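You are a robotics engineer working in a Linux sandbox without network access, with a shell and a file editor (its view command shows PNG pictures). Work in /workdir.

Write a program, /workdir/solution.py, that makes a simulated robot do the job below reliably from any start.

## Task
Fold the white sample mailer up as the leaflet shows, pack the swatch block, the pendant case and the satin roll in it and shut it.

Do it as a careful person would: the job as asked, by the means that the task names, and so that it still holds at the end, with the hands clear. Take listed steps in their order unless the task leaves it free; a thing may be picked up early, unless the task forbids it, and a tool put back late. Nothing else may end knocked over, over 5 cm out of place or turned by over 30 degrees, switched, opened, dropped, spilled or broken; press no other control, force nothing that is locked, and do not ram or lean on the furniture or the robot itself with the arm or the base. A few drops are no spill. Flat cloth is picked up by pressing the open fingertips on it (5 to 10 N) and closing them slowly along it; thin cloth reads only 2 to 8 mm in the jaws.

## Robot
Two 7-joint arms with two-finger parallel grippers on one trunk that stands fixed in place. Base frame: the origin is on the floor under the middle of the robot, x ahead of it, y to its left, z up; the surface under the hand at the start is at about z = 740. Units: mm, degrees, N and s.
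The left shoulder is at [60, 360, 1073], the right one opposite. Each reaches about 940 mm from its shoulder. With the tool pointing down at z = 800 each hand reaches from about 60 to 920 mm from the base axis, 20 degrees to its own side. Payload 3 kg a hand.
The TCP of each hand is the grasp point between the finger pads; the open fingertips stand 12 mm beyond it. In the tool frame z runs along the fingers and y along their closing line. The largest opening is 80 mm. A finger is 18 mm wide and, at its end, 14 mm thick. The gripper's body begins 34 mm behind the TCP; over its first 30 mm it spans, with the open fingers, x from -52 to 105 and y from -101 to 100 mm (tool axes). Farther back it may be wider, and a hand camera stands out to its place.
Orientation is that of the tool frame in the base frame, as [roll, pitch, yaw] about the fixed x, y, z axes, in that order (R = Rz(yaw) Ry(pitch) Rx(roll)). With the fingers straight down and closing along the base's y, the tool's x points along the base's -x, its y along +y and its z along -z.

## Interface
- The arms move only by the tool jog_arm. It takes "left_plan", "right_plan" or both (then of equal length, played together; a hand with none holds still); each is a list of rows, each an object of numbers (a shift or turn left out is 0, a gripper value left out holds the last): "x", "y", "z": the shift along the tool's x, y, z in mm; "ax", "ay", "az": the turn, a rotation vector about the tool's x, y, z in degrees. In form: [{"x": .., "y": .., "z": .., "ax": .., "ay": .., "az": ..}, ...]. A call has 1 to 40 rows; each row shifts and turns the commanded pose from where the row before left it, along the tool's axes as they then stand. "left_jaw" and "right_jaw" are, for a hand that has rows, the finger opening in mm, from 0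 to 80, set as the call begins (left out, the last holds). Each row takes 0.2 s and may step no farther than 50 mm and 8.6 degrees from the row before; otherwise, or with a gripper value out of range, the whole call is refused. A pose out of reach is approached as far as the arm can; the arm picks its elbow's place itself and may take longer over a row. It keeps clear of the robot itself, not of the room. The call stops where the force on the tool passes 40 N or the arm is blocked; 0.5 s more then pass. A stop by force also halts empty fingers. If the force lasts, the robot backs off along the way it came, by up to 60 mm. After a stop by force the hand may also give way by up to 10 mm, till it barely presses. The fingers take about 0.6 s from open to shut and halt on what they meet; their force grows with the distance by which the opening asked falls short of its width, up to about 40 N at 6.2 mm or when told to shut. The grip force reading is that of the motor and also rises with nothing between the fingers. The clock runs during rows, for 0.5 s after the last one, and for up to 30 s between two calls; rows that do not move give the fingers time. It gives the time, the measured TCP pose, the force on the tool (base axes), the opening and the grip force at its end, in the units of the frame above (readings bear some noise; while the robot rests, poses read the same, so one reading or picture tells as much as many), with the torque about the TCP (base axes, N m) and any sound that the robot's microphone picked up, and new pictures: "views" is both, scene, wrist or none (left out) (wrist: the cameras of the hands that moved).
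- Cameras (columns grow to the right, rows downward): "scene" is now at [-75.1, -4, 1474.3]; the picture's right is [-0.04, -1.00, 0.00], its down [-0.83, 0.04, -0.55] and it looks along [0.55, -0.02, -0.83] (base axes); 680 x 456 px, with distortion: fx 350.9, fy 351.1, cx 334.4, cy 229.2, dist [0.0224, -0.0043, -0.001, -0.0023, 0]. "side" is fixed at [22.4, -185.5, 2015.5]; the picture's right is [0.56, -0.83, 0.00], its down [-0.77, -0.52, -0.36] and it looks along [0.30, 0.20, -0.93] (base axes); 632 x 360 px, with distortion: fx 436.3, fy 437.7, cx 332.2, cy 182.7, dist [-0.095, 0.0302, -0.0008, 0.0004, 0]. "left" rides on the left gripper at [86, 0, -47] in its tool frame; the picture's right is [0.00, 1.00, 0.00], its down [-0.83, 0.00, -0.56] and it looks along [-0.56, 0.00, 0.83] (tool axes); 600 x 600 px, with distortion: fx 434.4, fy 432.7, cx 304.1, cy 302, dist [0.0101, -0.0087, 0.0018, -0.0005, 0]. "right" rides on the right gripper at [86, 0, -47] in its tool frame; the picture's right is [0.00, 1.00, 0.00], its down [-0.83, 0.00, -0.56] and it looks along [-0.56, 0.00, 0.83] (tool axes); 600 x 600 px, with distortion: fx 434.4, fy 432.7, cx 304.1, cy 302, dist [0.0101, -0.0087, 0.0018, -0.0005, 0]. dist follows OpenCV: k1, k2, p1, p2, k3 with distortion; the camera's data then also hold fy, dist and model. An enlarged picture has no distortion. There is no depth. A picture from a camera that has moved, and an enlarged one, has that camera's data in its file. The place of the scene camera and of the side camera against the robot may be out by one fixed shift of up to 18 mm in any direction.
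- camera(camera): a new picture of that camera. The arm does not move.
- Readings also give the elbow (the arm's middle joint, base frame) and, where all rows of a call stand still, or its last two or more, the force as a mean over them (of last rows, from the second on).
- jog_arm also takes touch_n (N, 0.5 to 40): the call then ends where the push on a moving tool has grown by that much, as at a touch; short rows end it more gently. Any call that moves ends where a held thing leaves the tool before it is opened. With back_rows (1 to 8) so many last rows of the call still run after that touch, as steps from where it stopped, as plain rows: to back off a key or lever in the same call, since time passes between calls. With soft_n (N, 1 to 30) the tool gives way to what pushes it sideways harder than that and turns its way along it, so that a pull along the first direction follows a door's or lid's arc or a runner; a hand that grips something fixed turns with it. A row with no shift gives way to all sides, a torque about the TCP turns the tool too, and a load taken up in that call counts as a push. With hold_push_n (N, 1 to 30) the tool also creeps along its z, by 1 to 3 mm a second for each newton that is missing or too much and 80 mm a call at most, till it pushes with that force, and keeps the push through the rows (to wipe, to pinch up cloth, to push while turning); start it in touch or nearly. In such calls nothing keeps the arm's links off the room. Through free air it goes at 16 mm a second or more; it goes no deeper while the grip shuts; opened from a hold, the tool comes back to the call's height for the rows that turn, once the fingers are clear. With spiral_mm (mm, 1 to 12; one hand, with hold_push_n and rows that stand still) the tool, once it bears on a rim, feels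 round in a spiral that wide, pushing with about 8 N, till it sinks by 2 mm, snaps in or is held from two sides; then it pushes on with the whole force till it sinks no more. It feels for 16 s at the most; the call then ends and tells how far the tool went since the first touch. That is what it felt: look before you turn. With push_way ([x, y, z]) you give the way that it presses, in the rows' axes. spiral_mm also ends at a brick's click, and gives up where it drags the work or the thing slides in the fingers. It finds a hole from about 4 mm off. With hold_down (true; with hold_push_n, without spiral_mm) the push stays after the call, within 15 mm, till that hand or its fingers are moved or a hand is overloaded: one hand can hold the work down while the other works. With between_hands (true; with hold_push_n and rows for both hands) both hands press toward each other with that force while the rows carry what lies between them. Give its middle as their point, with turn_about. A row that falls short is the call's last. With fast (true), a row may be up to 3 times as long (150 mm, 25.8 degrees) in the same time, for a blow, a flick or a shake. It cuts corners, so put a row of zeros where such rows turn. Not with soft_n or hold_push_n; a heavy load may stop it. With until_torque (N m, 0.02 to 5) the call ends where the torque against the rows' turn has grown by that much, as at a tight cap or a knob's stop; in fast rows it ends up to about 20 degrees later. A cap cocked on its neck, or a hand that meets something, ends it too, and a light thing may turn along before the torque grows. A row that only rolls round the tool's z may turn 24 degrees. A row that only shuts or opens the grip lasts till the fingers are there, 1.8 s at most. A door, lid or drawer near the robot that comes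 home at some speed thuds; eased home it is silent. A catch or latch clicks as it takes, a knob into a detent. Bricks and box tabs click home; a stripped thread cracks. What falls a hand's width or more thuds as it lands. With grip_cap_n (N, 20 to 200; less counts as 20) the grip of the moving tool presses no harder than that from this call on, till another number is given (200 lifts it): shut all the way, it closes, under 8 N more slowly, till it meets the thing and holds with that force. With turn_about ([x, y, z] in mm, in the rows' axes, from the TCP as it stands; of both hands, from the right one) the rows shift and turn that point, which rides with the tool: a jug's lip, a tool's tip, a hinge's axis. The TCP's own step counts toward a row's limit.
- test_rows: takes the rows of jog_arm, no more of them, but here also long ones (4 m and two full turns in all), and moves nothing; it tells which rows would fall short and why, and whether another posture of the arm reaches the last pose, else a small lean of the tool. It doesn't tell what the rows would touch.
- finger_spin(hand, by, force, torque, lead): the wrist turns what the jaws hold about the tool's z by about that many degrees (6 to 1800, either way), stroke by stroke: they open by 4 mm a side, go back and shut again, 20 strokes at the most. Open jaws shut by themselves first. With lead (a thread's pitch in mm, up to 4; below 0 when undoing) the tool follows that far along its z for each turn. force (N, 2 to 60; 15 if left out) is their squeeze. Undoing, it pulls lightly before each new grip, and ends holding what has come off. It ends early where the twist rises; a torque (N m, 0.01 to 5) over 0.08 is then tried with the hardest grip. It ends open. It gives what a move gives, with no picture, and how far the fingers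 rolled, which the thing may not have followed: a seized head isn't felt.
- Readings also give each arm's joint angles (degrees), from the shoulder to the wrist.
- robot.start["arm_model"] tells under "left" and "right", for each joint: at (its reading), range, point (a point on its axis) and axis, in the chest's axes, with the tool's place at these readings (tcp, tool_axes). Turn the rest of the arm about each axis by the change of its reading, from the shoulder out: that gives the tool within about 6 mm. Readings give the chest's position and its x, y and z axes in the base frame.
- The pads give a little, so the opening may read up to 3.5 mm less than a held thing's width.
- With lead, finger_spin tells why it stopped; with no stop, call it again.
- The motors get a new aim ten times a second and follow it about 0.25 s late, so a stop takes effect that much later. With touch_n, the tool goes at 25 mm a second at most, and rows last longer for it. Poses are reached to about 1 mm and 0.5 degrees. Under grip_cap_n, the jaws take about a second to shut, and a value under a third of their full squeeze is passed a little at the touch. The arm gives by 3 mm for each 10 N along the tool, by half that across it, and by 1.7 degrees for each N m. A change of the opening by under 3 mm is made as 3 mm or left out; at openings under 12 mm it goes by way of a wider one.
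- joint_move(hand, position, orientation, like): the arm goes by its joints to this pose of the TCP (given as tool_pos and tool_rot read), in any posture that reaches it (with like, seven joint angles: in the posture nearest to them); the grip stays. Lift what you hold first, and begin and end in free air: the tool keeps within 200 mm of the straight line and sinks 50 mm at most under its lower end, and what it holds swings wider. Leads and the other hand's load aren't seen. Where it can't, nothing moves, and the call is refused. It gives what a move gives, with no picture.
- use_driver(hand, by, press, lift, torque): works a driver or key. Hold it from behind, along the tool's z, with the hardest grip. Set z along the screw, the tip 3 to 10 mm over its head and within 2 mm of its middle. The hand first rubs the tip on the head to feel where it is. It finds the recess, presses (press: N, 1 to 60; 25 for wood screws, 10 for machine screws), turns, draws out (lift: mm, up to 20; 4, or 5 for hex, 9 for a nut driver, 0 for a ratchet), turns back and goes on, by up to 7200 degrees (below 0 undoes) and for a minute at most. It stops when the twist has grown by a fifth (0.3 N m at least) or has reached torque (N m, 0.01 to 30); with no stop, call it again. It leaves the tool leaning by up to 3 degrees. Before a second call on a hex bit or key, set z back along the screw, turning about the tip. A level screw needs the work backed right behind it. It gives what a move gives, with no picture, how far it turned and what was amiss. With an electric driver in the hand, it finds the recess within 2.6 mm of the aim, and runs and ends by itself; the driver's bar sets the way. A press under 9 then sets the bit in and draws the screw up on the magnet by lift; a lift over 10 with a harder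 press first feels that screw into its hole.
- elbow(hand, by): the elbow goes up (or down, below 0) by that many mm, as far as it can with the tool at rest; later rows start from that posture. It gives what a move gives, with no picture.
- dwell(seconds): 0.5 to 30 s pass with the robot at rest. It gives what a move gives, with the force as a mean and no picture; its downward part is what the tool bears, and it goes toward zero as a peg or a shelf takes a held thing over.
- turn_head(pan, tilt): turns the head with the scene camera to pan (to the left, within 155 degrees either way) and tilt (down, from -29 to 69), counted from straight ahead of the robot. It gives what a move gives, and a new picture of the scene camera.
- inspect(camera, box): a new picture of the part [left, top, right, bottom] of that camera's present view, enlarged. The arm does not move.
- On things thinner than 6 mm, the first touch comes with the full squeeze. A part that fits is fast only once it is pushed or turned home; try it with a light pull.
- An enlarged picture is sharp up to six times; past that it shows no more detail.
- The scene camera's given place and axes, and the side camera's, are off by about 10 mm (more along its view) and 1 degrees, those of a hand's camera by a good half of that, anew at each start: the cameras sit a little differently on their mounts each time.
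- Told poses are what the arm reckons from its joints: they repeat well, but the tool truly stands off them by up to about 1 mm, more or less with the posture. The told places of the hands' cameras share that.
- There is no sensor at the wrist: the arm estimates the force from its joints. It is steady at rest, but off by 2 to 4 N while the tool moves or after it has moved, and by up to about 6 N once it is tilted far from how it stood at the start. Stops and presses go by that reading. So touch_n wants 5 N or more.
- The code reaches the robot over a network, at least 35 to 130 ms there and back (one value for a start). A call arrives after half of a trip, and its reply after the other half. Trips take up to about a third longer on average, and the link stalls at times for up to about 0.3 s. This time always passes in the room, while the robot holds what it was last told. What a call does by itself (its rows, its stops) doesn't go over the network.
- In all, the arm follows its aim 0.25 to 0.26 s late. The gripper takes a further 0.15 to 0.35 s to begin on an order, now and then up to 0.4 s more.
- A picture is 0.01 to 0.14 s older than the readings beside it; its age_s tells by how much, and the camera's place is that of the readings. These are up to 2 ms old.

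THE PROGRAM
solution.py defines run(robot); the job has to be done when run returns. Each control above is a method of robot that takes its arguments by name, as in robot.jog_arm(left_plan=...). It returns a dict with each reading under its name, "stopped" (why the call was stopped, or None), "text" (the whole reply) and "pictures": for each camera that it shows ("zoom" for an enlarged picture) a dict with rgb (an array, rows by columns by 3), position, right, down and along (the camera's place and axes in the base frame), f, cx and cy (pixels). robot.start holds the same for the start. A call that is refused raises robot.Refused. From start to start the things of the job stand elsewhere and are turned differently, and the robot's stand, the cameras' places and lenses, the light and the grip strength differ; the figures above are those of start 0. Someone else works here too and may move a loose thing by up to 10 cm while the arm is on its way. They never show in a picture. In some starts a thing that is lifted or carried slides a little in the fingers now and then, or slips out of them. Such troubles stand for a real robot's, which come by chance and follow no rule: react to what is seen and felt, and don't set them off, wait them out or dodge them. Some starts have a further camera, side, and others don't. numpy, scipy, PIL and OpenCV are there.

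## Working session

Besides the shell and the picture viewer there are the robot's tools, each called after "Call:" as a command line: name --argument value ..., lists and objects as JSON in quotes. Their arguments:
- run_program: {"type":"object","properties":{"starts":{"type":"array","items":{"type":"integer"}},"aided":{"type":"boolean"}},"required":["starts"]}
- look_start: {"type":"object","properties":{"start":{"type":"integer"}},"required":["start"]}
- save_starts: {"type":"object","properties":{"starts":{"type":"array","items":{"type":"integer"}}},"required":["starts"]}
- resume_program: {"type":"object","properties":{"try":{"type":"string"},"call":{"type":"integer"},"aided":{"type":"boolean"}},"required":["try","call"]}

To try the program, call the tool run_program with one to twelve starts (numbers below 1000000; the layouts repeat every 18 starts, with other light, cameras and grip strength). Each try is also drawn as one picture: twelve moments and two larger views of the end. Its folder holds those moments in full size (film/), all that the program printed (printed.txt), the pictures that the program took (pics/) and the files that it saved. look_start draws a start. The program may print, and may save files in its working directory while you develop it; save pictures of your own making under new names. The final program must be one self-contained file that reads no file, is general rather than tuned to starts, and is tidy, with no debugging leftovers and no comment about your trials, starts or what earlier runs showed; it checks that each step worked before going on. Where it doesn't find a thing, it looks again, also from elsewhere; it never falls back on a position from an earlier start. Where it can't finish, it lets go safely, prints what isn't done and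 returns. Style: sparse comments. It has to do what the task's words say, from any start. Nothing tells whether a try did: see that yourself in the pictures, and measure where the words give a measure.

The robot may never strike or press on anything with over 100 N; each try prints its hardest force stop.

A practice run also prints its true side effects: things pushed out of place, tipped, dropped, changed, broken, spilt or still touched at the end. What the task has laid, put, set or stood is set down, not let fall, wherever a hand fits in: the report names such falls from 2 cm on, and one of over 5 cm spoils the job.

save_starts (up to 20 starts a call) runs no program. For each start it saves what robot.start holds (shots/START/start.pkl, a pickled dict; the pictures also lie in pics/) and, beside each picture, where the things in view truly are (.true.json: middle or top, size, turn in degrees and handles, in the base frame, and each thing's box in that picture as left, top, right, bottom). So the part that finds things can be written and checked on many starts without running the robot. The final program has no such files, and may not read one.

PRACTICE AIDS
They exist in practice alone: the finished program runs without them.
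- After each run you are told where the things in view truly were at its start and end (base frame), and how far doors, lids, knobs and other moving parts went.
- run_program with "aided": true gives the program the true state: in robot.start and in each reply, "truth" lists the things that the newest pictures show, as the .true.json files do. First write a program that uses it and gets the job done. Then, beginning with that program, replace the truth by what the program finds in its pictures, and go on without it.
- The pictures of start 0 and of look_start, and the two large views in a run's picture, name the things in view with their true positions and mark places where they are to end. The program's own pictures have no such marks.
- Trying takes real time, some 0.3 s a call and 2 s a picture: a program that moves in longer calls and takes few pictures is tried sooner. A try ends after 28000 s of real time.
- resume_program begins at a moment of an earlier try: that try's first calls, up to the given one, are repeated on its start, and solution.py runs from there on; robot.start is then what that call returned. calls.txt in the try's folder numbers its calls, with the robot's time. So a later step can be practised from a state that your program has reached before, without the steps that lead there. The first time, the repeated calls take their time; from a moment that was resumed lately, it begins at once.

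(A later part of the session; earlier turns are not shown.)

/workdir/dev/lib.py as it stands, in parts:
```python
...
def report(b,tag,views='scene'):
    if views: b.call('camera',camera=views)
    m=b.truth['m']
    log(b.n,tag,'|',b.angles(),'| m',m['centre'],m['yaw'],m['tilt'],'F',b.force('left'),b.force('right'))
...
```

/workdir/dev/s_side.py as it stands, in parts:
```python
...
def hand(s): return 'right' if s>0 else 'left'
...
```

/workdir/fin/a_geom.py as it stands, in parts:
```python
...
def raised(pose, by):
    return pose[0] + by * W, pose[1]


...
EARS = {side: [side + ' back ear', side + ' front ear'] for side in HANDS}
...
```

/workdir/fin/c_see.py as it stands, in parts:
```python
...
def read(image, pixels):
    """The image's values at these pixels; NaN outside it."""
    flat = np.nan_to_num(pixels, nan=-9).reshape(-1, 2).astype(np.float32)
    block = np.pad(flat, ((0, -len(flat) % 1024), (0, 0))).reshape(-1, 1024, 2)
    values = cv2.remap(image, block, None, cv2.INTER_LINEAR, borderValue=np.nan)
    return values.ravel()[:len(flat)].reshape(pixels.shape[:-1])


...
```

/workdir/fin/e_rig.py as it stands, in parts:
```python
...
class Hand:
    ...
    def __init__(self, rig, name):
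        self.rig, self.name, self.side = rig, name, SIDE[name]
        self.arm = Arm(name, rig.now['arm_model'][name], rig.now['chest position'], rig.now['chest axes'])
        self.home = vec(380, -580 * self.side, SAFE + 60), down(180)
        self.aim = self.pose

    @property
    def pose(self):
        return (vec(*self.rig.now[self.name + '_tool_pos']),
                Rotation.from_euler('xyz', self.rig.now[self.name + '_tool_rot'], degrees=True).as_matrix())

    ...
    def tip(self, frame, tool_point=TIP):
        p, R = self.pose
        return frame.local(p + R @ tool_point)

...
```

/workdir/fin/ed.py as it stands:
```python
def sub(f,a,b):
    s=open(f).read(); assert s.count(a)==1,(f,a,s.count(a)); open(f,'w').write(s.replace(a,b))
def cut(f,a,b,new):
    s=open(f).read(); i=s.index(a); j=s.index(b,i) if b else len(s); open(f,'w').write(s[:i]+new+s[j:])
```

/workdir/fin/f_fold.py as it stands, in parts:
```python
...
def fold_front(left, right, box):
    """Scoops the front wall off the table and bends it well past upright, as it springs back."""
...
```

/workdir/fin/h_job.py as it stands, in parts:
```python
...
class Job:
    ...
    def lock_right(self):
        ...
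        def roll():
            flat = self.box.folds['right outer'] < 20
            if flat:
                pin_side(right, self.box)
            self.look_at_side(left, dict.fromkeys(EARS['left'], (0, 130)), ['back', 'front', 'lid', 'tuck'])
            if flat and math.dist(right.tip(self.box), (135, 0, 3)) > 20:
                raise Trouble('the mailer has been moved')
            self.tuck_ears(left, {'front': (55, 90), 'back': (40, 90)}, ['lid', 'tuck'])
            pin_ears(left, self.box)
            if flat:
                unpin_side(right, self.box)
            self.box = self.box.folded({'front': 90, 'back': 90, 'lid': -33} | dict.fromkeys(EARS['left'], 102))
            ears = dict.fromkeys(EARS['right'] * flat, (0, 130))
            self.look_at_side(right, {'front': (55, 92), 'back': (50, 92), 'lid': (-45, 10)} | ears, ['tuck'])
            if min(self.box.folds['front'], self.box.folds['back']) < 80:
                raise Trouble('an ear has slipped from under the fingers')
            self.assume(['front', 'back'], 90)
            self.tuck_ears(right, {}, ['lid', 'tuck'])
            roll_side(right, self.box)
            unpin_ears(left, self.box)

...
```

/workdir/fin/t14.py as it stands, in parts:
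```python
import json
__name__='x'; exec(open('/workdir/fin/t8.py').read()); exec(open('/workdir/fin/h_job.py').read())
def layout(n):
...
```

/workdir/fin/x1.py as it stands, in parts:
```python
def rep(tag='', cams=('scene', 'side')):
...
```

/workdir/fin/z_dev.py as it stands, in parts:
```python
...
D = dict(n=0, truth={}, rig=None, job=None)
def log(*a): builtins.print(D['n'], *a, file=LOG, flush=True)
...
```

Call:
run_program --starts '[2,4,0,17]' --aided true

```text
start 2: the program ran to its end; ended at 474 s after 232 calls; force stops 1, the hardest at 40 N; side effects: none; picture: runs/106_start2/film.png
truly, at the start (base frame, mm): white sample mailer middle [439.0, 222.0, 741.0], turned -123.0 degrees; swatch block middle [436.0, -219.0, 758.0], turned -139.0 degrees; white sample mailer inside top [442.0, 220.0, 743.0], turned -123.0 degrees; pendant case middle [384.0, -152.0, 758.0], turned -146.0 degrees; satin roll middle [332.0, -85.0, 758.0], turned -142.0 degrees; mailing box lid middle [744.0, -187.0, 900.0], turned to 25.8 degrees (shut 0.0, open 125.0); white sample mailer left back ear middle [594.0, 285.0, 741.0], turned to 0.0 degrees (shut 90.0, open 0.0); white sample mailer left outer wall middle [511.0, 336.0, 741.0], turned to 0.0 degrees (shut 90.0, open 0.0); white sample mailer left wall top middle [528.0, 361.0, 741.0], turned to 0.0 degrees (shut 90.0, open 0.0); white sample mailer left inner wall middle [543.0, 386.0, 741.0], turned to 0.0 degrees (shut 90.0, open 0.0); white sample mailer back wall middle [521.0, 169.0, 741.0], turned to -0.0 degrees (shut 90.0, open 0.0); white sample mailer left lid wing middle [668.0, 214.0, 741.0], turned to 0.0 degrees (shut 90.0, open 0.0); mailing box middle [741.0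, -187.0, 781.0], turned -83.0 degrees; white sample mailer left front ear middle [431.0, 390.0, 741.0], turned to -0.0 degrees (shut 90.0, open 0.0); white sample mailer lid middle [602.0, 117.0, 741.0], turned to 0.0 degrees (shut 90.0, open 0.0); white sample mailer front wall middle [356.0, 275.0, 741.0], turned to 0.0 degrees (shut 90.0, open 0.0)
truly, at the end (base frame, mm): white sample mailer middle [400.0, 335.0, 803.0], turned -103.0 degrees; swatch block middle [436.0, -219.0, 758.0], turned -139.0 degrees; white sample mailer inside top [403.0, 335.0, 800.0], turned -103.0 degrees; pendant case middle [384.0, -152.0, 758.0], turned -146.0 degrees; satin roll middle [332.0, -85.0, 758.0], turned -142.0 degrees; white sample mailer left front ear middle [427.0, 439.0, 858.0], turned to 85.9 degrees (shut 90.0, open 0.0); white sample mailer left inner wall middle [446.0, 524.0, 805.0], turned to 0.8 degrees (shut 90.0, open 0.0); white sample mailer left wall top middle [438.0, 496.0, 804.0], turned to 1.0 degrees (shut 90.0, open 0.0); white sample mailer left outer wall middle [431.0, 467.0, 803.0], turned to 1.3 degrees (shut 90.0, open 0.0); white sample mailer front wall middle [383.0, 339.0, 881.0], turned to 78.6 degrees (shut 90.0, open 0.0); white sample mailer left back ear middle [478.0, 427.0, 778.0], turned to 86.7 degrees (shut 90.0, open 0.0); white sample mailer right front ear middle [379.0, 230.0, 857.0], turned to 86.4 degrees (shut 90.0, open 0.0); white sample mailer left lid wing middle [584.0, 413.0, 749.0], turned to 1.2 degrees (shut 90.0, open 0.0); white sample mailer back wall middle [462.0, 321.0, 747.0], turned to 70.8 degrees (shut 90.0, open 0.0)
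truly, parts that move: mailing box lid turns from 0 (shut) to 125 (open) degrees: 25.8 at the start, 25.8 to 25.8 on the way, 25.8 at the end; white sample mailer left back ear turns from 90 (shut) to 0 (open) degrees: 0 at the start, -2.4 to 170.5 on the way, 86.7 at the end; white sample mailer left outer wall turns from 90 (shut) to 0 (open) degrees: 0 at the start, 0 to 2 on the way, 1.3 at the end; white sample mailer left wall top turns from 90 (shut) to 0 (open) degrees: 0 at the start, 0 to 1 on the way, 1 at the end; white sample mailer left inner wall turns from 90 (shut) to 0 (open) degrees: 0 at the start, 0 to 0.8 on the way, 0.8 at the end; white sample mailer back wall turns from 90 (shut) to 0 (open) degrees: -0 at the start, -0 to 135.5 on the way, 70.8 at the end; white sample mailer left lid wing turns from 90 (shut) to 0 (open) degrees: 0 at the start, 0 to 1.2 on the way, 1.2 at the end; white sample mailer left front ear turns from 90 (shut) to 0 (open) degrees: -0 at the start, -1.1 to 168.9 on the way, 85.9 at the end
Backing out: stopped in row 1 (left hand): the force on the tool passed its limit at 40 N (the readings are from after the stop); the commanded pose is now the measured one
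Stopped: the mailer cannot be made out. Not done: fold the ears in and lock the right side; lock the left side; pack the samples; fold the wings of the lid; shut the lid.

start 4: the program crashed; ended at 545 s after 293 calls; force stops 0; side effects: sample mailer right side is still touched; sample mailer right inner is still touched; sample mailer right roll is still touched; picture: runs/106_start4/film.png
truly, at the start (base frame, mm): white sample mailer middle [510.0, 163.0, 741.0], turned -108.0 degrees; swatch block middle [496.0, -192.0, 758.0], turned 135.0 degrees; white sample mailer inside top [514.0, 162.0, 743.0], turned -108.0 degrees; pendant case middle [559.0, -135.0, 758.0], turned 128.0 degrees; satin roll middle [622.0, -78.0, 758.0], turned 132.0 degrees; sample board middle [559.0, -135.0, 744.0], turned 132.0 degrees; white sample mailer left outer wall middle [551.0, 292.0, 741.0], turned to 0.0 degrees (shut 90.0, open 0.0); white sample mailer left wall top middle [560.0, 321.0, 741.0], turned to 0.0 degrees (shut 90.0, open 0.0); white sample mailer left inner wall middle [569.0, 349.0, 741.0], turned to 0.0 degrees (shut 90.0, open 0.0); white sample mailer left front ear middle [459.0, 323.0, 741.0], turned to -0.0 degrees (shut 90.0, open 0.0); white sample mailer left back ear middle [644.0, 265.0, 741.0], turned to 0.0 degrees (shut 90.0, open 0.0); white sample mailer right lid wing middle [663.0, -7.0, 741.0], turned to 0.0 degrees (shut 90.0, open 0.0); white sample mailer front wall middle [417.0, 193.0, 741.0], turned to 0.0 degrees (shut 90.0, open 0.0); white sample mailer right back ear middle [561.0, 4.0, 741.0], turned to 0.0 degrees (shut 90.0, open 0.0); white sample mailer back wall middle [604.0, 134.0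, 741.0], turned to -0.0 degrees (shut 90.0, open 0.0); mailing box lid middle [945.0, -183.0, 900.0], turned to 25.8 degrees (shut 0.0, open 125.0)
truly, at the end (base frame, mm): white sample mailer middle [504.0, 279.0, 742.0], turned -97.0 degrees; swatch block middle [497.0, -192.0, 758.0], turned 135.0 degrees; white sample mailer inside top [508.0, 279.0, 743.0], turned -97.0 degrees; pendant case middle [560.0, -136.0, 758.0], turned 128.0 degrees; satin roll middle [623.0, -79.0, 758.0], turned 132.0 degrees; white sample mailer right front ear middle [452.0, 179.0, 768.0], turned to 89.6 degrees (shut 90.0, open 0.0); white sample mailer right inner wall middle [492.0, 178.0, 768.0], turned to 89.0 degrees (shut 90.0, open 0.0); white sample mailer right outer wall middle [491.0, 171.0, 768.0], turned to 89.5 degrees (shut 90.0, open 0.0); white sample mailer right wall top middle [492.0, 174.0, 794.0], turned to 91.5 degrees (shut 90.0, open 0.0); white sample mailer right back ear middle [532.0, 170.0, 768.0], turned to 89.6 degrees (shut 90.0, open 0.0); white sample mailer front wall middle [432.0, 287.0, 768.0], turned to 88.0 degrees (shut 90.0, open 0.0); white sample mailer back wall middle [576.0, 270.0, 768.0], turned to 87.7 degrees (shut 90.0, open 0.0); white sample mailer right lid wing middle [588.0, 151.0, 863.0], turned to 0.4 degrees (shut 90.0, open 0.0); white sample mailer lid middle [601.0, 267.0, 860.0], turned to -18.0 degrees (shut 90.0, open 0.0); white sample mailer left front ear middle [477.0, 390.0, 768.0], turned to 85.8 degrees (shut 90.0, open 0.0); white sample mailer left inner wall middle [518.0, 393.0, 798.0], turned to 54.5 degrees (shut 90.0, open 0.0)
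truly, parts that move: white sample mailer left outer wall turns from 90 (shut) to 0 (open) degrees: 0 at the start, 0 to 90.5 on the way, 51.5 at the end; white sample mailer left wall top turns from 90 (shut) to 0 (open) degrees: 0 at the start, 0 to 99.2 on the way, 56 at the end; white sample mailer left inner wall turns from 90 (shut) to 0 (open) degrees: 0 at the start, 0 to 98.9 on the way, 54.5 at the end; white sample mailer left front ear turns from 90 (shut) to 0 (open) degrees: -0 at the start, -1.9 to 165.5 on the way, 85.8 at the end; white sample mailer left back ear turns from 90 (shut) to 0 (open) degrees: 0 at the start, -0.6 to 171.5 on the way, 87.7 at the end; white sample mailer right lid wing turns from 90 (shut) to 0 (open) degrees: 0 at the start, 0 to 0.5 on the way, 0.4 at the end; white sample mailer front wall turns from 90 (shut) to 0 (open) degrees: 0 at the start, 0 to 135.5 on the way, 88 at the end; white sample mailer right back ear turns from 90 (shut) to 0 (open) degrees: 0 at the start, -0.6 to 172 on the way, 89.6 at the end
Backing out: the left side is not rolled over its ears
Traceback (most recent call last):
  File "solution.py", line 1887, in run
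    step()
    ~~~~^^
  File "solution.py", line 1955, in g
    r = f(*a, **k)
  File "solution.py", line 1772, in lock_left
    self.lock(left, roll)
    ~~~~~~~~~^^^^^^^^^^^^
  File "solution.py", line 1732, in lock
    self.persist(action, check)
    ~~~~~~~~~~~~^^^^^^^^^^^^^^^
  File "solution.py", line 1503, in persist
    action()
    ~~~~~~^^
  File "solution.py", line 1715, in action
    roll()
    ~~~~^^
  File "solution.py", line 1766, in roll
    ears = EARS['left'] * (self.box.folds['left outer'] < 20)
           ~~~~~~~~~~~~~^~~~~~~~~~~~~~~~~~~~~~~~~~~~~~~~~~~~~
TypeError: can't multiply sequence by non-int of type 'numpy.bool'

start 0: the program ran to its end; ended at 634 s after 318 calls; force stops 2, the hardest at 40 N; side effects: none; picture: runs/106_start0/film.png
truly, at the start (base frame, mm): white sample mailer middle [375.0, 82.0, 741.0], turned -62.0 degrees; swatch block middle [543.0, -210.0, 758.0], turned -82.0 degrees; white sample mailer inside top [378.0, 83.0, 743.0], turned -62.0 degrees; pendant case middle [458.0, -217.0, 758.0], turned -89.0 degrees; satin roll middle [373.0, -224.0, 758.0], turned -85.0 degrees; white sample mailer back wall middle [461.0, 127.0, 741.0], turned to -0.0 degrees (shut 90.0, open 0.0); white sample mailer right back ear middle [524.0, 6.0, 741.0], turned to 0.0 degrees (shut 90.0, open 0.0); white sample mailer right outer wall middle [438.0, -38.0, 741.0], turned to 0.0 degrees (shut 90.0, open 0.0); white sample mailer right lid wing middle [604.0, 71.0, 741.0], turned to 0.0 degrees (shut 90.0, open 0.0); white sample mailer lid middle [546.0, 172.0, 741.0], turned to 0.0 degrees (shut 90.0, open 0.0); white sample mailer right wall top middle [452.0, -64.0, 741.0], turned to 0.0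 degrees (shut 90.0, open 0.0); white sample mailer right inner wall middle [465.0, -90.0, 741.0], turned to 0.0 degrees (shut 90.0, open 0.0); sample board middle [458.0, -217.0, 744.0], turned -85.0 degrees; white sample mailer front wall middle [288.0, 36.0, 741.0], turned to 0.0 degrees (shut 90.0, open 0.0); white sample mailer left back ear middle [396.0, 248.0, 741.0], turned to 0.0 degrees (shut 90.0, open 0.0); white sample mailer right front ear middle [353.0, -85.0, 741.0], turned to -0.0 degrees (shut 90.0, open 0.0)
truly, at the end (base frame, mm): white sample mailer middle [399.0, 204.0, 803.0], turned -95.0 degrees; swatch block middle [543.0, -210.0, 758.0], turned -82.0 degrees; white sample mailer inside top [402.0, 204.0, 801.0], turned -95.0 degrees; pendant case middle [458.0, -217.0, 758.0], turned -89.0 degrees; satin roll middle [373.0, -224.0, 758.0], turned -85.0 degrees; white sample mailer left inner wall middle [417.0, 398.0, 806.0], turned to 1.0 degrees (shut 90.0, open 0.0); white sample mailer left front ear middle [412.0, 311.0, 858.0], turned to 84.5 degrees (shut 90.0, open 0.0); white sample mailer left wall top middle [413.0, 369.0, 805.0], turned to 1.3 degrees (shut 90.0, open 0.0); white sample mailer left outer wall middle [410.0, 339.0, 804.0], turned to 1.3 degrees (shut 90.0, open 0.0); white sample mailer left back ear middle [461.0, 308.0, 779.0], turned to 84.7 degrees (shut 90.0, open 0.0); white sample mailer front wall middle [383.0, 205.0, 883.0], turned to 78.7 degrees (shut 90.0, open 0.0); orange t-shirt middle [570.0, 818.0, 776.0], its own corners (two of the hem, then the upper outer ends) [[575.0, 739.0, 745.0], [567.0, 811.0, 745.0], [669.0, 868.0, 745.0], [494.0, 763.0, 745.0]], the middle of its top edge [593.0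, 902.0, 749.0], 20% lying open
truly, parts that move: white sample mailer back wall turns from 90 (shut) to 0 (open) degrees: -0 at the start, -0 to 135.1 on the way, 73.1 at the end; white sample mailer right back ear turns from 90 (shut) to 0 (open) degrees: 0 at the start, -2.2 to 171.8 on the way, 86.4 at the end; white sample mailer right outer wall turns from 90 (shut) to 0 (open) degrees: 0 at the start, -0.1 to 90.5 on the way, 52.3 at the end; white sample mailer right lid wing turns from 90 (shut) to 0 (open) degrees: 0 at the start, 0 to 0.4 on the way, 0.3 at the end; white sample mailer lid turns from 90 (shut) to 0 (open) degrees: 0 at the start, -38.4 to 24.5 on the way, -16.9 at the end; white sample mailer right wall top turns from 90 (shut) to 0 (open) degrees: 0 at the start, 0 to 74.2 on the way, 40.5 at the end; white sample mailer right inner wall turns from 90 (shut) to 0 (open) degrees: 0 at the start, 0 to 115 on the way, 67.7 at the end; white sample mailer front wall turns from 90 (shut) to 0 (open) degrees: 0 at the start, 0 to 136.7 on the way, 78.7 at the end
Backing out: stopped in row 8 (left hand): the force on the tool passed its limit at 40 N (the readings are from after the stop); the commanded pose is now the measured one
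Backing out: stopped in row 3 (left hand): the force on the tool passed its limit at 40 N (the readings are from after the stop); the commanded pose is now the measured one
Backing out: the tabs of the right side do not go home
Stopped: the mailer cannot be made out. Not done: fold the ears in and lock the right side; lock the left side; pack the samples; fold the wings of the lid; shut the lid.

start 17: the program ran to its end; ended at 865 s after 484 calls; force stops 1, the hardest at 40 N; side effects: none; picture: runs/106_start17/film.png
truly, at the start (base frame, mm): white sample mailer middle [546.0, 253.0, 741.0], turned -38.0 degrees; swatch block middle [504.0, -56.0, 758.0], turned -5.0 degrees; white sample mailer inside top [548.0, 256.0, 743.0], turned -38.0 degrees; pendant case middle [492.0, -140.0, 758.0], turned -12.0 degrees; satin roll middle [479.0, -225.0, 758.0], turned -8.0 degrees; white sample mailer back wall middle [607.0, 330.0, 741.0], turned to -0.0 degrees (shut 90.0, open 0.0); sample board middle [492.0, -140.0, 744.0], turned -8.0 degrees; white sample mailer lid middle [666.0, 406.0, 741.0], turned to 0.0 degrees (shut 90.0, open 0.0); white sample mailer left back ear middle [498.0, 414.0, 741.0], turned to 0.0 degrees (shut 90.0, open 0.0); white sample mailer left lid wing middle [577.0, 480.0, 741.0], turned to 0.0 degrees (shut 90.0, open 0.0); white sample mailer left outer wall middle [440.0, 336.0, 741.0], turned to 0.0 degrees (shut 90.0, open 0.0); mailing box lid middle [864.0, -320.0, 900.0], turned to 25.6 degrees (shut 0.0, open 125.0); white sample mailer left wall top middle [416.0, 355.0, 741.0], turned to 0.0 degrees (shut 90.0, open 0.0); white sample mailer tuck flap middle [724.0, 478.0, 741.0],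 turned to 0.0 degrees (shut 90.0, open 0.0); white sample mailer right lid wing middle [760.0, 336.0, 741.0], turned to 0.0 degrees (shut 90.0, open 0.0); white sample mailer left inner wall middle [393.0, 373.0, 741.0], turned to 0.0 degrees (shut 90.0, open 0.0)
truly, at the end (base frame, mm): white sample mailer middle [535.0, 194.0, 741.0], turned -95.0 degrees; swatch block middle [538.0, 235.0, 752.0], turned -5.0 degrees; white sample mailer inside top [539.0, 193.0, 743.0], turned -95.0 degrees; pendant case middle [500.0, 156.0, 752.0], turned -8.0 degrees; satin roll middle [559.0, 147.0, 752.0], turned -11.0 degrees; white sample mailer left wall top middle [544.0, 298.0, 794.0], turned to 90.9 degrees (shut 90.0, open 0.0)
truly, parts that move: white sample mailer back wall turns from 90 (shut) to 0 (open) degrees: -0 at the start, -0 to 134.6 on the way, 90.7 at the end; white sample mailer lid turns from 90 (shut) to 0 (open) degrees: 0 at the start, -37.8 to 89.3 on the way, 89.2 at the end; white sample mailer left back ear turns from 90 (shut) to 0 (open) degrees: 0 at the start, -0.8 to 171.5 on the way, 89.6 at the end; white sample mailer left lid wing turns from 90 (shut) to 0 (open) degrees: 0 at the start, -0.2 to 172 on the way, 93.6 at the end; white sample mailer left outer wall turns from 90 (shut) to 0 (open) degrees: 0 at the start, 0 to 90.5 on the way, 89.5 at the end; mailing box lid turns from 0 (shut) to 125 (open) degrees: 25.6 at the start, 25.6 to 25.6 on the way, 25.6 at the end; white sample mailer left wall top turns from 90 (shut) to 0 (open) degrees: 0 at the start, 0 to 99.3 on the way, 90.9 at the end; white sample mailer tuck flap turns from 90 (shut) to 0 (open) degrees: 0 at the start, -1.3 to 110.3 on the way, 90.3 at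 the end
Backing out: stopped in row 11 (left hand): the force on the tool passed its limit at 40 N (the readings are from after the stop); the commanded pose is now the measured one
Backing out: something is in the way of taking the pendant case
The mailer is folded, packed and shut.
```

```bash
cd /workdir; W=170 fin/lg 4 'PRINT|STOP|SHORT|REFUSED|EDGE|HEARD'
```

```text
== runs/106_start0 318 633.5 s joint_move
37 STOP stopped in row 8 (left hand): the force on the tool passed its limit at 40 N (the readings
37 PRINT Backing out: stopped in row 8 (left hand): the force on the tool passed its limit at 40 N (the readings are from after the stop); the commanded pose is now the m
64 STOP stopped in row 3 (left hand): the force on the tool passed its limit at 40 N (the readings
64 PRINT Backing out: stopped in row 3 (left hand): the force on the tool passed its limit at 40 N (the readings are from after the stop); the commanded pose is now the m
134 EDGE -0.8
239 EDGE -0.1
244 EDGE -0.8
256 STOP stopped in row 3 (right hand): the held thing left the tool; the commanded pose is now the
258 STOP stopped in row 3 (right hand): the held thing left the tool; the commanded pose is now the
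292 STOP stopped in row 2 (right hand): the held thing left the tool; the commanded pose is now the
293 PRINT Backing out: the tabs of the right side do not go home
318 PRINT Stopped: the mailer cannot be made out. Not done: fold the ears in and lock the right side; lock the left side; pack the samples; fold the wings of the lid; shu
== runs/106_start17 484 864.9 s joint_move
37 STOP stopped in row 11 (left hand): the force on the tool passed its limit at 40 N (the reading
37 PRINT Backing out: stopped in row 11 (left hand): the force on the tool passed its limit at 40 N (the readings are from after the stop); the commanded pose is now the 
107 EDGE 1.1
212 EDGE -0.8
217 EDGE -0.4
229 STOP stopped in row 3 (right hand): the held thing left the tool; the commanded pose is now the
231 STOP stopped in row 3 (right hand): the held thing left the tool; the commanded pose is now the
239 HEARD click, click
274 EDGE 2.1
279 EDGE 0.0
298 HEARD click, click
360 PRINT Backing out: something is in the way of taking the pendant case
470 STOP stopped in row 4 (left hand): the held thing left the tool; the commanded pose is now the 
484 PRINT The mailer is folded, packed and shut.
== runs/106_start2 232 474.3 s joint_move
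82 EDGE 0.7
187 EDGE -0.9
192 EDGE -0.4
207 STOP stopped in row 1 (left hand): the force on the tool passed its limit at 40 N (the readings
207 PRINT Backing out: stopped in row 1 (left hand): the force on the tool passed its limit at 40 N (the readings are from after the stop); the commanded pose is now the 
232 PRINT Stopped: the mailer cannot be made out. Not done: fold the ears in and lock the right side; lock the left side; pack the samples; fold the wings of the lid; shu
== runs/106_start4 293 544.5 s jog_arm
83 EDGE -0.4
188 EDGE -0.3
193 EDGE -0.5
212 HEARD click, click
248 EDGE 1.0
253 EDGE -0.3
271 PRINT Backing out: the left side is not rolled over its ears
```

```bash
cd /workdir; awk '$1>=18 && $1<=110' runs/106_start0/log.txt | cut -c1-130; sed -n 28,40p runs/106_start0/calls.txt | tr '\n' ';'; awk '$1>=228' runs/106_start0/log.txt | cut -c1-170;  awk '$1>=228' runs/106_start4/log.txt | cut -c1-170
```

```text
20 > raise_front
20 > pin_for_front left right
31 > fold_front left right
37 STOP stopped in row 8 (left hand): the force on the tool passed its limit at 40 N (the readings
37 PRINT Backing out: stopped in row 8 (left hand): the force on the tool passed its limit at 40 N (the readings are from after th
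45 FIT left q0.99 [375.  83.] -62 mv [-0.  2.] err [-1.3 -0. ] -0.6 F 1/0
46 > pin_for_front left right
57 > fold_front left right
64 STOP stopped in row 3 (left hand): the force on the tool passed its limit at 40 N (the readings
64 PRINT Backing out: stopped in row 3 (left hand): the force on the tool passed its limit at 40 N (the readings are from after th
72 FIT left q0.99 [382.  88.] -60 mv [-1.  8.] err [-1.1  0.4] -0.3 F 17/14
73 > pin_for_front left right
84 > fold_front left right
101 FIT left q0.97 [396.  96.] -59 mv [-0. 16.] err [-1.2  0.5] -0.2 F 77/78
102 > raise_back
102 > carry 101 -15
28 44.2 s jog_arm;29 45.2 s jog_arm;30 47.2 s jog_arm;31 47.3 s camera;32 48.5 s jog_arm;33 49.9 s jog_arm;34 51.3 s jog_arm;35 52.6 s jog_arm;36 53.4 s jog_arm;37 55.5 s jog_arm;38 56.8 s jog_arm;39 58.2 s jog_arm;40 60.0 s jog_arm;228 FIT right q0.82 [457. 199.] -91 mv [-1.  1.] err [-0.7 -0.6] -0.7 lid -34/-38 tuck -3 Rfe 90/89 Rbe 89/88
228 > roll_side right
239 EDGE -0.1
244 EDGE -0.8
256 STOP stopped in row 3 (right hand): the held thing left the tool; the commanded pose is now the
258 STOP stopped in row 3 (right hand): the held thing left the tool; the commanded pose is now the
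260   < roll_side None ('r', [102.8, 0.1, 19.7], 13.3)
260 > unpin_ears left
262 > seat_side right 2
292 STOP stopped in row 2 (right hand): the held thing left the tool; the commanded pose is now the
293 PRINT Backing out: the tabs of the right side do not go home
304 FIT right q0.14 [459. 202.] -91 mv [-2.  1.] err [ 1.5 59.8] 4.3 F 69/79 B 57/73 lid 1/-17 tuck -3 Lfe 89/84 Ro 78/52 Rt 89/40 Ri 89/68
304 FIT right q0.19 [587. 124.] -80 mv [ 74. 130.] err [112.5 170.4] 15.2 F 80/79 B 50/73 lid -25/-17 tuck -3 Lfe 89/84 Ro 85/52 Rt 89/40 Ri 89/68
308 FIT right q0.14 [459. 202.] -91 mv [-2.  1.] err [ 1.5 59.7] 4.3 F 69/79 B 57/73 lid 1/-17 tuck -3 Lfe 89/84 Ro 78/52 Rt 89/40 Ri 89/68
308 FIT right q0.19 [588. 124.] -79 mv [ 74. 131.] err [113.4 170.7] 15.6 F 80/79 B 50/73 lid -26/-17 tuck -3 Lfe 89/84 Ro 88/52 Rt 89/40 Ri 89/68
312 FIT right q0.15 [455. 197.] -95 mv [ 3. -2.] err [ 3.  56.8] 0.5 F 67/79 B 72/73 lid 8 tuck -3 Lfe 89/84 Ro 75/52 Rt 89/40 Ri 89/68
312 FIT right q0.21 [478. 172.] -78 mv [27. 21.] err [47.3 71.4] 16.7 F 65/79 B 92/73 lid 6 tuck -3 Lfe 89/84 Ro 85/52 Rt 89/40 Ri 89/68
316 FIT right q0.06 [483. 222.] -85 mv [-22.  26.] err [-9.7 85.7] 10.3 F 68/79 B 90/73 lid -2/-17 tuck -3/0 Lfe 89/84 Ro 70/52 Rt 89/40 Ri 89/68
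316 FIT right q0.01 [457. 200.] -91 mv [0. 0.] err [ 3.7 58.4] 4.3 F 68/79 B 89/73 lid -11/-17 tuck -3/0 Lfe 89/84 Ro 75/52 Rt 89/40 Ri 89/68
318 PRINT Stopped: the mailer cannot be made out. Not done: fold the ears in and lock the right side; lock the left side; pack the samples; fold the wings of the lid; shu
234   < clamp_side None ('r', [103.3, -51.5, 9.7], 9.1)
237 FIT left q0.90 [499. 284.] -91 mv [-1.  2.] err [0.3 0.3] -0.2 lid -20/-18 Lfe 85 Lbe 88
237 > roll_side left
248 EDGE 1.0
253 EDGE -0.3
267   < roll_side None ('l', [-102.4, 7.8, 18.6], 18.7)
269 > seat_side left 4
271 PRINT Backing out: the left side is not rolled over its ears
282 FIT left q0.73 [504. 278.] -96 mv [6. 5.] err [-0.4  0.8] -0.2 F 85/88 B 88/88 lid -19/-18 Lo 51/52 Lt 89/56 Li 89/55
284 > clamp_side right
293   < clamp_side None ('r', [103.3, -51.5, 10.2], 9.4)
```

View /workdir/runs/106_start0/film.png

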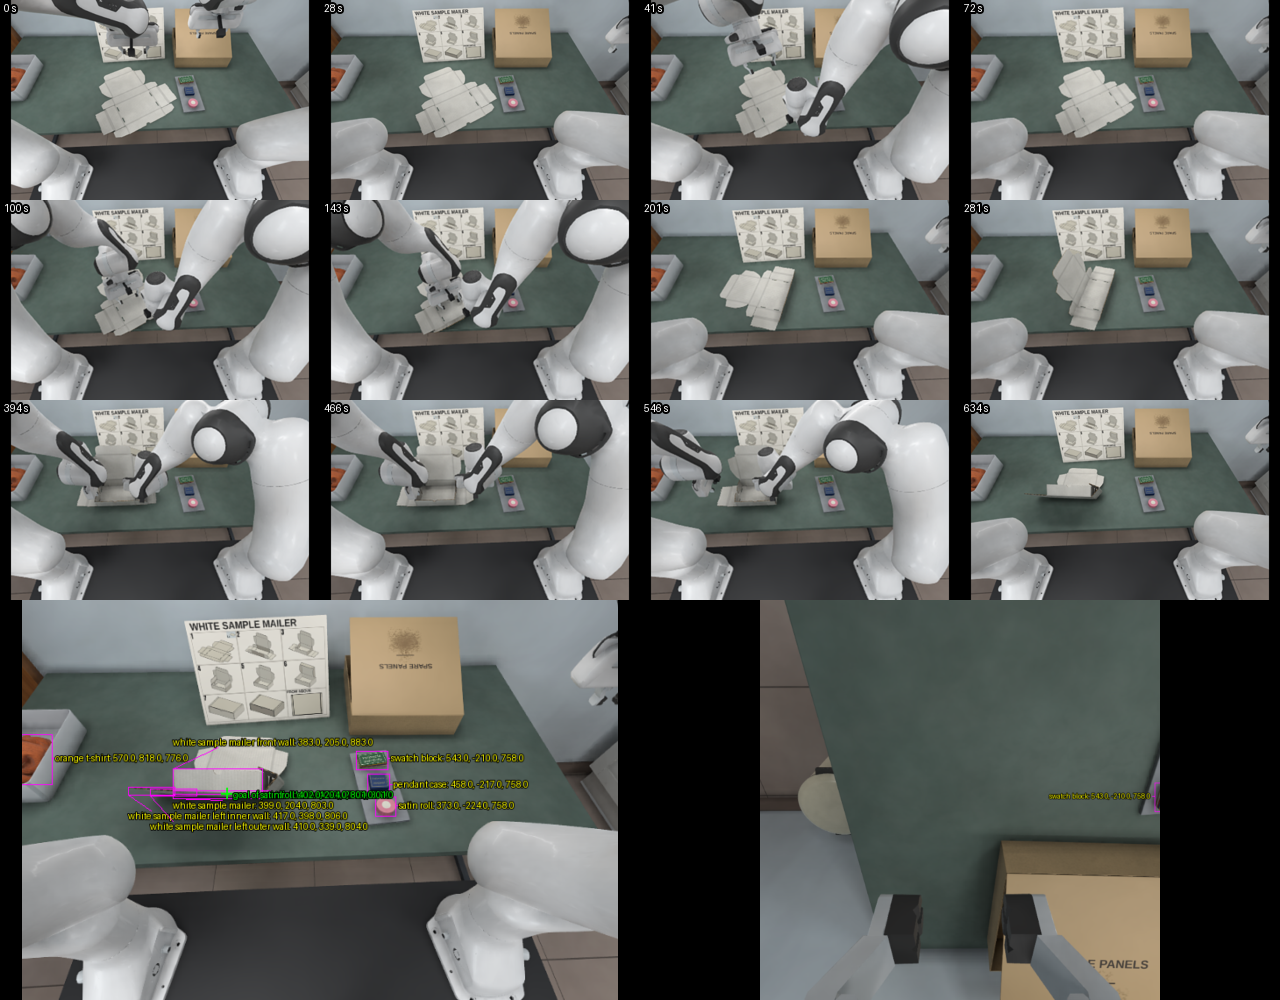

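```bash
cd /workdir/fin; python3 - <<'E'
exec(open('ed.py').read())
sub('h_job.py',"ears = EARS['left'] * (self.box.folds['left outer'] < 20)","ears = EARS['left'] if self.box.folds['left outer'] < 20 else ()")
sub('h_job.py',"ears = dict.fromkeys(EARS['right'] * flat, (0, 130))","ears = dict.fromkeys(EARS['right'] if flat else (), (0, 130))")
sub('e_rig.py','''        self.aim = self.pose
        self.go(raised(self.aim, by), step=step, slack=40)
        self.aim = self.pose
''','''        self.aim = self.pose
        goal = raised(self.aim, by)
        if self.go(goal, step=step, slack=40, jolts=True):
            self.go(goal, step=step, slack=40)
        self.aim = self.pose
''')
E
cat >> x_common.py <<'E'
def forces(tag=''):
    j = D['job']
    log(tag, *[(h.name[0], (np.array(j.rig.now[h.name + '_force']) @ j.box.R).round().tolist(), h.tip(j.box).round(1).tolist()) for h in j.rig.hands], 'lag', ((j.right.pose[0] - j.right.aim[0]) @ j.box.R).round(1).tolist())
def split(hand, n, report):
    go = hand.go
    def g(*p, **k):
        for i in range(0, len(p), n):
            try: r = go(*p[i:i + n], **k)
            finally: report(f'{i}/{len(p)}')
            if r: break
        return r
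    hand.go = g
E
cp x_common.py x1.py; cat >> x1.py <<'E'
def run(robot):
    j=Job(robot); split(j.right,4,forces)
    try: fold_front(j.left,j.right,j.box)
    except Trouble as e: log('T',e)
    rep()
E
./mk run=106_start0 at=fold_front extra=x1.py
```

```text
resume 106_start0 31
```

Call:
resume_program --try "106_start0" --call 31 --aided true

```text
start 0: the program ran to its end; ended at 71 s after 20 calls; force stops 0; side effects: none; picture: runs/107_start0/film.png
truly, at the start (base frame, mm): white sample mailer middle [375.0, 82.0, 741.0], turned -62.0 degrees; swatch block middle [543.0, -210.0, 758.0], turned -82.0 degrees; white sample mailer inside top [378.0, 83.0, 743.0], turned -62.0 degrees; pendant case middle [458.0, -217.0, 758.0], turned -89.0 degrees; satin roll middle [373.0, -224.0, 758.0], turned -85.0 degrees; white sample mailer back wall middle [461.0, 127.0, 741.0], turned to -0.0 degrees (shut 90.0, open 0.0); white sample mailer right back ear middle [524.0, 6.0, 741.0], turned to 0.0 degrees (shut 90.0, open 0.0); white sample mailer right outer wall middle [438.0, -38.0, 741.0], turned to 0.0 degrees (shut 90.0, open 0.0); white sample mailer right lid wing middle [604.0, 71.0, 741.0], turned to 0.0 degrees (shut 90.0, open 0.0); white sample mailer lid middle [546.0, 172.0, 741.0], turned to 0.0 degrees (shut 90.0, open 0.0); white sample mailer right wall top middle [452.0, -64.0, 741.0], turned to 0.0 degrees (shut 90.0, open 0.0); white sample mailer right inner wall middle [465.0, -90.0, 741.0], turned to 0.0 degrees (shut 90.0, open 0.0); sample board middle [458.0, -217.0, 744.0], turned -85.0 degrees; white sample mailer front wall middle [288.0, 36.0, 741.0], turned to 0.0 degrees (shut 90.0, open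 0.0); white sample mailer left back ear middle [396.0, 248.0, 741.0], turned to 0.0 degrees (shut 90.0, open 0.0); white sample mailer right front ear middle [353.0, -85.0, 741.0], turned to -0.0 degrees (shut 90.0, open 0.0)
truly, at the end (base frame, mm): white sample mailer middle [393.0, 93.0, 742.0], turned -60.0 degrees; swatch block middle [543.0, -210.0, 758.0], turned -82.0 degrees; white sample mailer inside top [397.0, 95.0, 743.0], turned -60.0 degrees; pendant case middle [458.0, -217.0, 758.0], turned -89.0 degrees; white sample mailer front wall middle [326.0, 54.0, 767.0], turned to 76.4 degrees (shut 90.0, open 0.0); white sample mailer right front ear middle [394.0, -65.0, 766.0], turned to -1.3 degrees (shut 90.0, open 0.0); white sample mailer right outer wall middle [461.0, -24.0, 742.0], turned to 0.0 degrees (shut 90.0, open 0.0); white sample mailer left front ear middle [257.0, 172.0, 766.0], turned to -1.3 degrees (shut 90.0, open 0.0); white sample mailer right wall top middle [476.0, -50.0, 742.0], turned to 0.0 degrees (shut 90.0, open 0.0); white sample mailer left back ear middle [408.0, 260.0, 742.0], turned to 0.0 degrees (shut 90.0, open 0.0); white sample mailer left lid wing middle [505.0, 293.0, 742.0], turned to 0.0 degrees (shut 90.0, open 0.0); white sample mailer right inner wall middle [491.0, -75.0, 742.0], turned to 0.0 degrees (shut 90.0, open 0.0); white sample mailer back wall middle [478.0, 142.0, 742.0], turned to -0.0 degrees (shut 90.0, open 0.0); white sample mailer left outer wall middle [325.0, 209.0, 742.0], turned to 0.0 degrees (shut 90.0, open 0.0); white sample mailer lid middle [561.0, 191.0, 741.0], turned to 0.0 degrees (shut 90.0, open 0.0); white sample mailer left wall top middle [310.0, 235.0, 742.0],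 turned to 0.0 degrees (shut 90.0, open 0.0)
truly, parts that move: white sample mailer back wall turns from 90 (shut) to 0 (open) degrees: -0 at the start, -0 to -0 on the way, -0 at the end; white sample mailer right back ear turns from 90 (shut) to 0 (open) degrees: 0 at the start, 0 to 0 on the way, 0 at the end; white sample mailer right outer wall turns from 90 (shut) to 0 (open) degrees: 0 at the start, 0 to 0 on the way, 0 at the end; white sample mailer right lid wing turns from 90 (shut) to 0 (open) degrees: 0 at the start, 0 to 0 on the way, 0 at the end; white sample mailer lid turns from 90 (shut) to 0 (open) degrees: 0 at the start, 0 to 0 on the way, 0 at the end; white sample mailer right wall top turns from 90 (shut) to 0 (open) degrees: 0 at the start, 0 to 0 on the way, 0 at the end; white sample mailer right inner wall turns from 90 (shut) to 0 (open) degrees: 0 at the start, 0 to 0 on the way, 0 at the end; white sample mailer front wall turns from 90 (shut) to 0 (open) degrees: 0 at the start, 0 to 135.3 on the way, 76.4 at the end
```

```bash
cd /workdir; W=200 fin/lg 1
```

```text
== runs/107_start0 51 71.2 s camera
31 > fold_front left right
32 0/1 ('l', [4.0, 3.0, 24.0], [-24.8, 10.0, 8.0]) ('r', [-2.0, -3.0, -0.0], [39.4, -130.7, 9.8]) lag [-0.6, 0.3, -0.4]
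33 0/1 ('l', [4.0, 5.0, 26.0], [-24.8, 10.0, 8.0]) ('r', [-0.0, -3.0, 6.0], [39.9, -131.0, 3.3]) lag [-0.1, -0.1, 3.1]
34 0/4 ('l', [5.0, 5.0, 25.0], [-24.8, 10.0, 8.0]) ('r', [-0.0, -0.0, 1.0], [39.5, -142.5, 0.8]) lag [-0.5, 0.5, 0.0]
35 0/1 ('l', [4.0, 5.0, 25.0], [-24.8, 10.0, 8.0]) ('r', [-2.0, -11.0, 10.0], [39.4, -137.1, 0.8]) lag [-0.6, -3.0, 1.3]
36 0/1 ('l', [4.0, 5.0, 25.0], [-24.9, 10.0, 8.0]) ('r', [-3.0, -14.0, 11.0], [39.3, -136.9, 0.8]) lag [-0.7, -3.8, 1.3]
37 0/11 ('l', [4.0, 6.0, 26.0], [-24.9, 10.4, 8.0]) ('r', [-2.0, -9.0, -2.0], [39.9, -135.0, 9.7]) lag [-0.1, -3.7, -2.9]
38 4/11 ('l', [3.0, 7.0, 25.0], [-24.9, 10.9, 7.9]) ('r', [-0.0, -12.0, -2.0], [40.8, -130.8, 21.7]) lag [0.7, -4.7, -3.0]
39 8/11 ('l', [3.0, 7.0, 25.0], [-25.0, 11.3, 7.9]) ('r', [-0.0, -14.0, 1.0], [40.7, -125.4, 30.4]) lag [0.6, -5.5, -2.1]
40 0/11 ('l', [1.0, 8.0, 25.0], [-25.2, 11.7, 8.1]) ('r', [-1.0, -6.0, 4.0], [39.2, -98.9, 40.6]) lag [-0.8, -1.3, 0.3]
41 4/11 ('l', [2.0, 8.0, 25.0], [-25.2, 11.7, 8.1]) ('r', [-2.0, -5.0, 4.0], [38.5, -74.0, 39.4]) lag [-1.2, -0.8, 1.2]
42 8/11 ('l', [3.0, 7.0, 25.0], [-25.2, 11.7, 8.1]) ('r', [-2.0, -3.0, 4.0], [38.3, -57.4, 31.9]) lag [-1.4, -0.1, 2.2]
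45 0/1 ('l', [0.0, 2.0, 1.0], [-99.7, 146.1, 203.1]) ('r', [-0.0, -2.0, 6.0], [38.6, -51.1, 27.7]) lag [0.0, 0.0, 0.0]
46 0/13 ('l', [-1.0, 3.0, 1.0], [-99.8, 146.3, 203.0]) ('r', [-0.0, -1.0, -0.0], [39.9, -66.6, 33.6]) lag [0.2, 0.0, -2.4]
47 4/13 ('l', [-0.0, 3.0, 1.0], [-99.7, 146.3, 203.0]) ('r', [0.0, 1.0, -2.0], [39.7, -84.7, 37.4]) lag [-0.1, -0.6, -2.9]
48 8/13 ('l', [0.0, 3.0, -0.0], [-99.5, 146.4, 202.9]) ('r', [0.0, 0.0, -0.0], [39.9, -102.4, 34.8]) lag [0.1, -0.5, -2.2]
49 12/13 ('l', [0.0, 3.0, 0.0], [-99.7, 146.4, 202.9]) ('r', [-1.0, 0.0, -2.0], [39.7, -118.2, 67.9]) lag [-0.1, -0.3, -2.0]
51  |  F=76.4 | m [-0.6 21.8] ('l', [0.0, 3.0, 0.0], [-99.7, 146.4, 202.9], 80.1) ('r', [-1.0, 0.0, -2.0], [39.7, -118.2, 67.9], 0.0)
```

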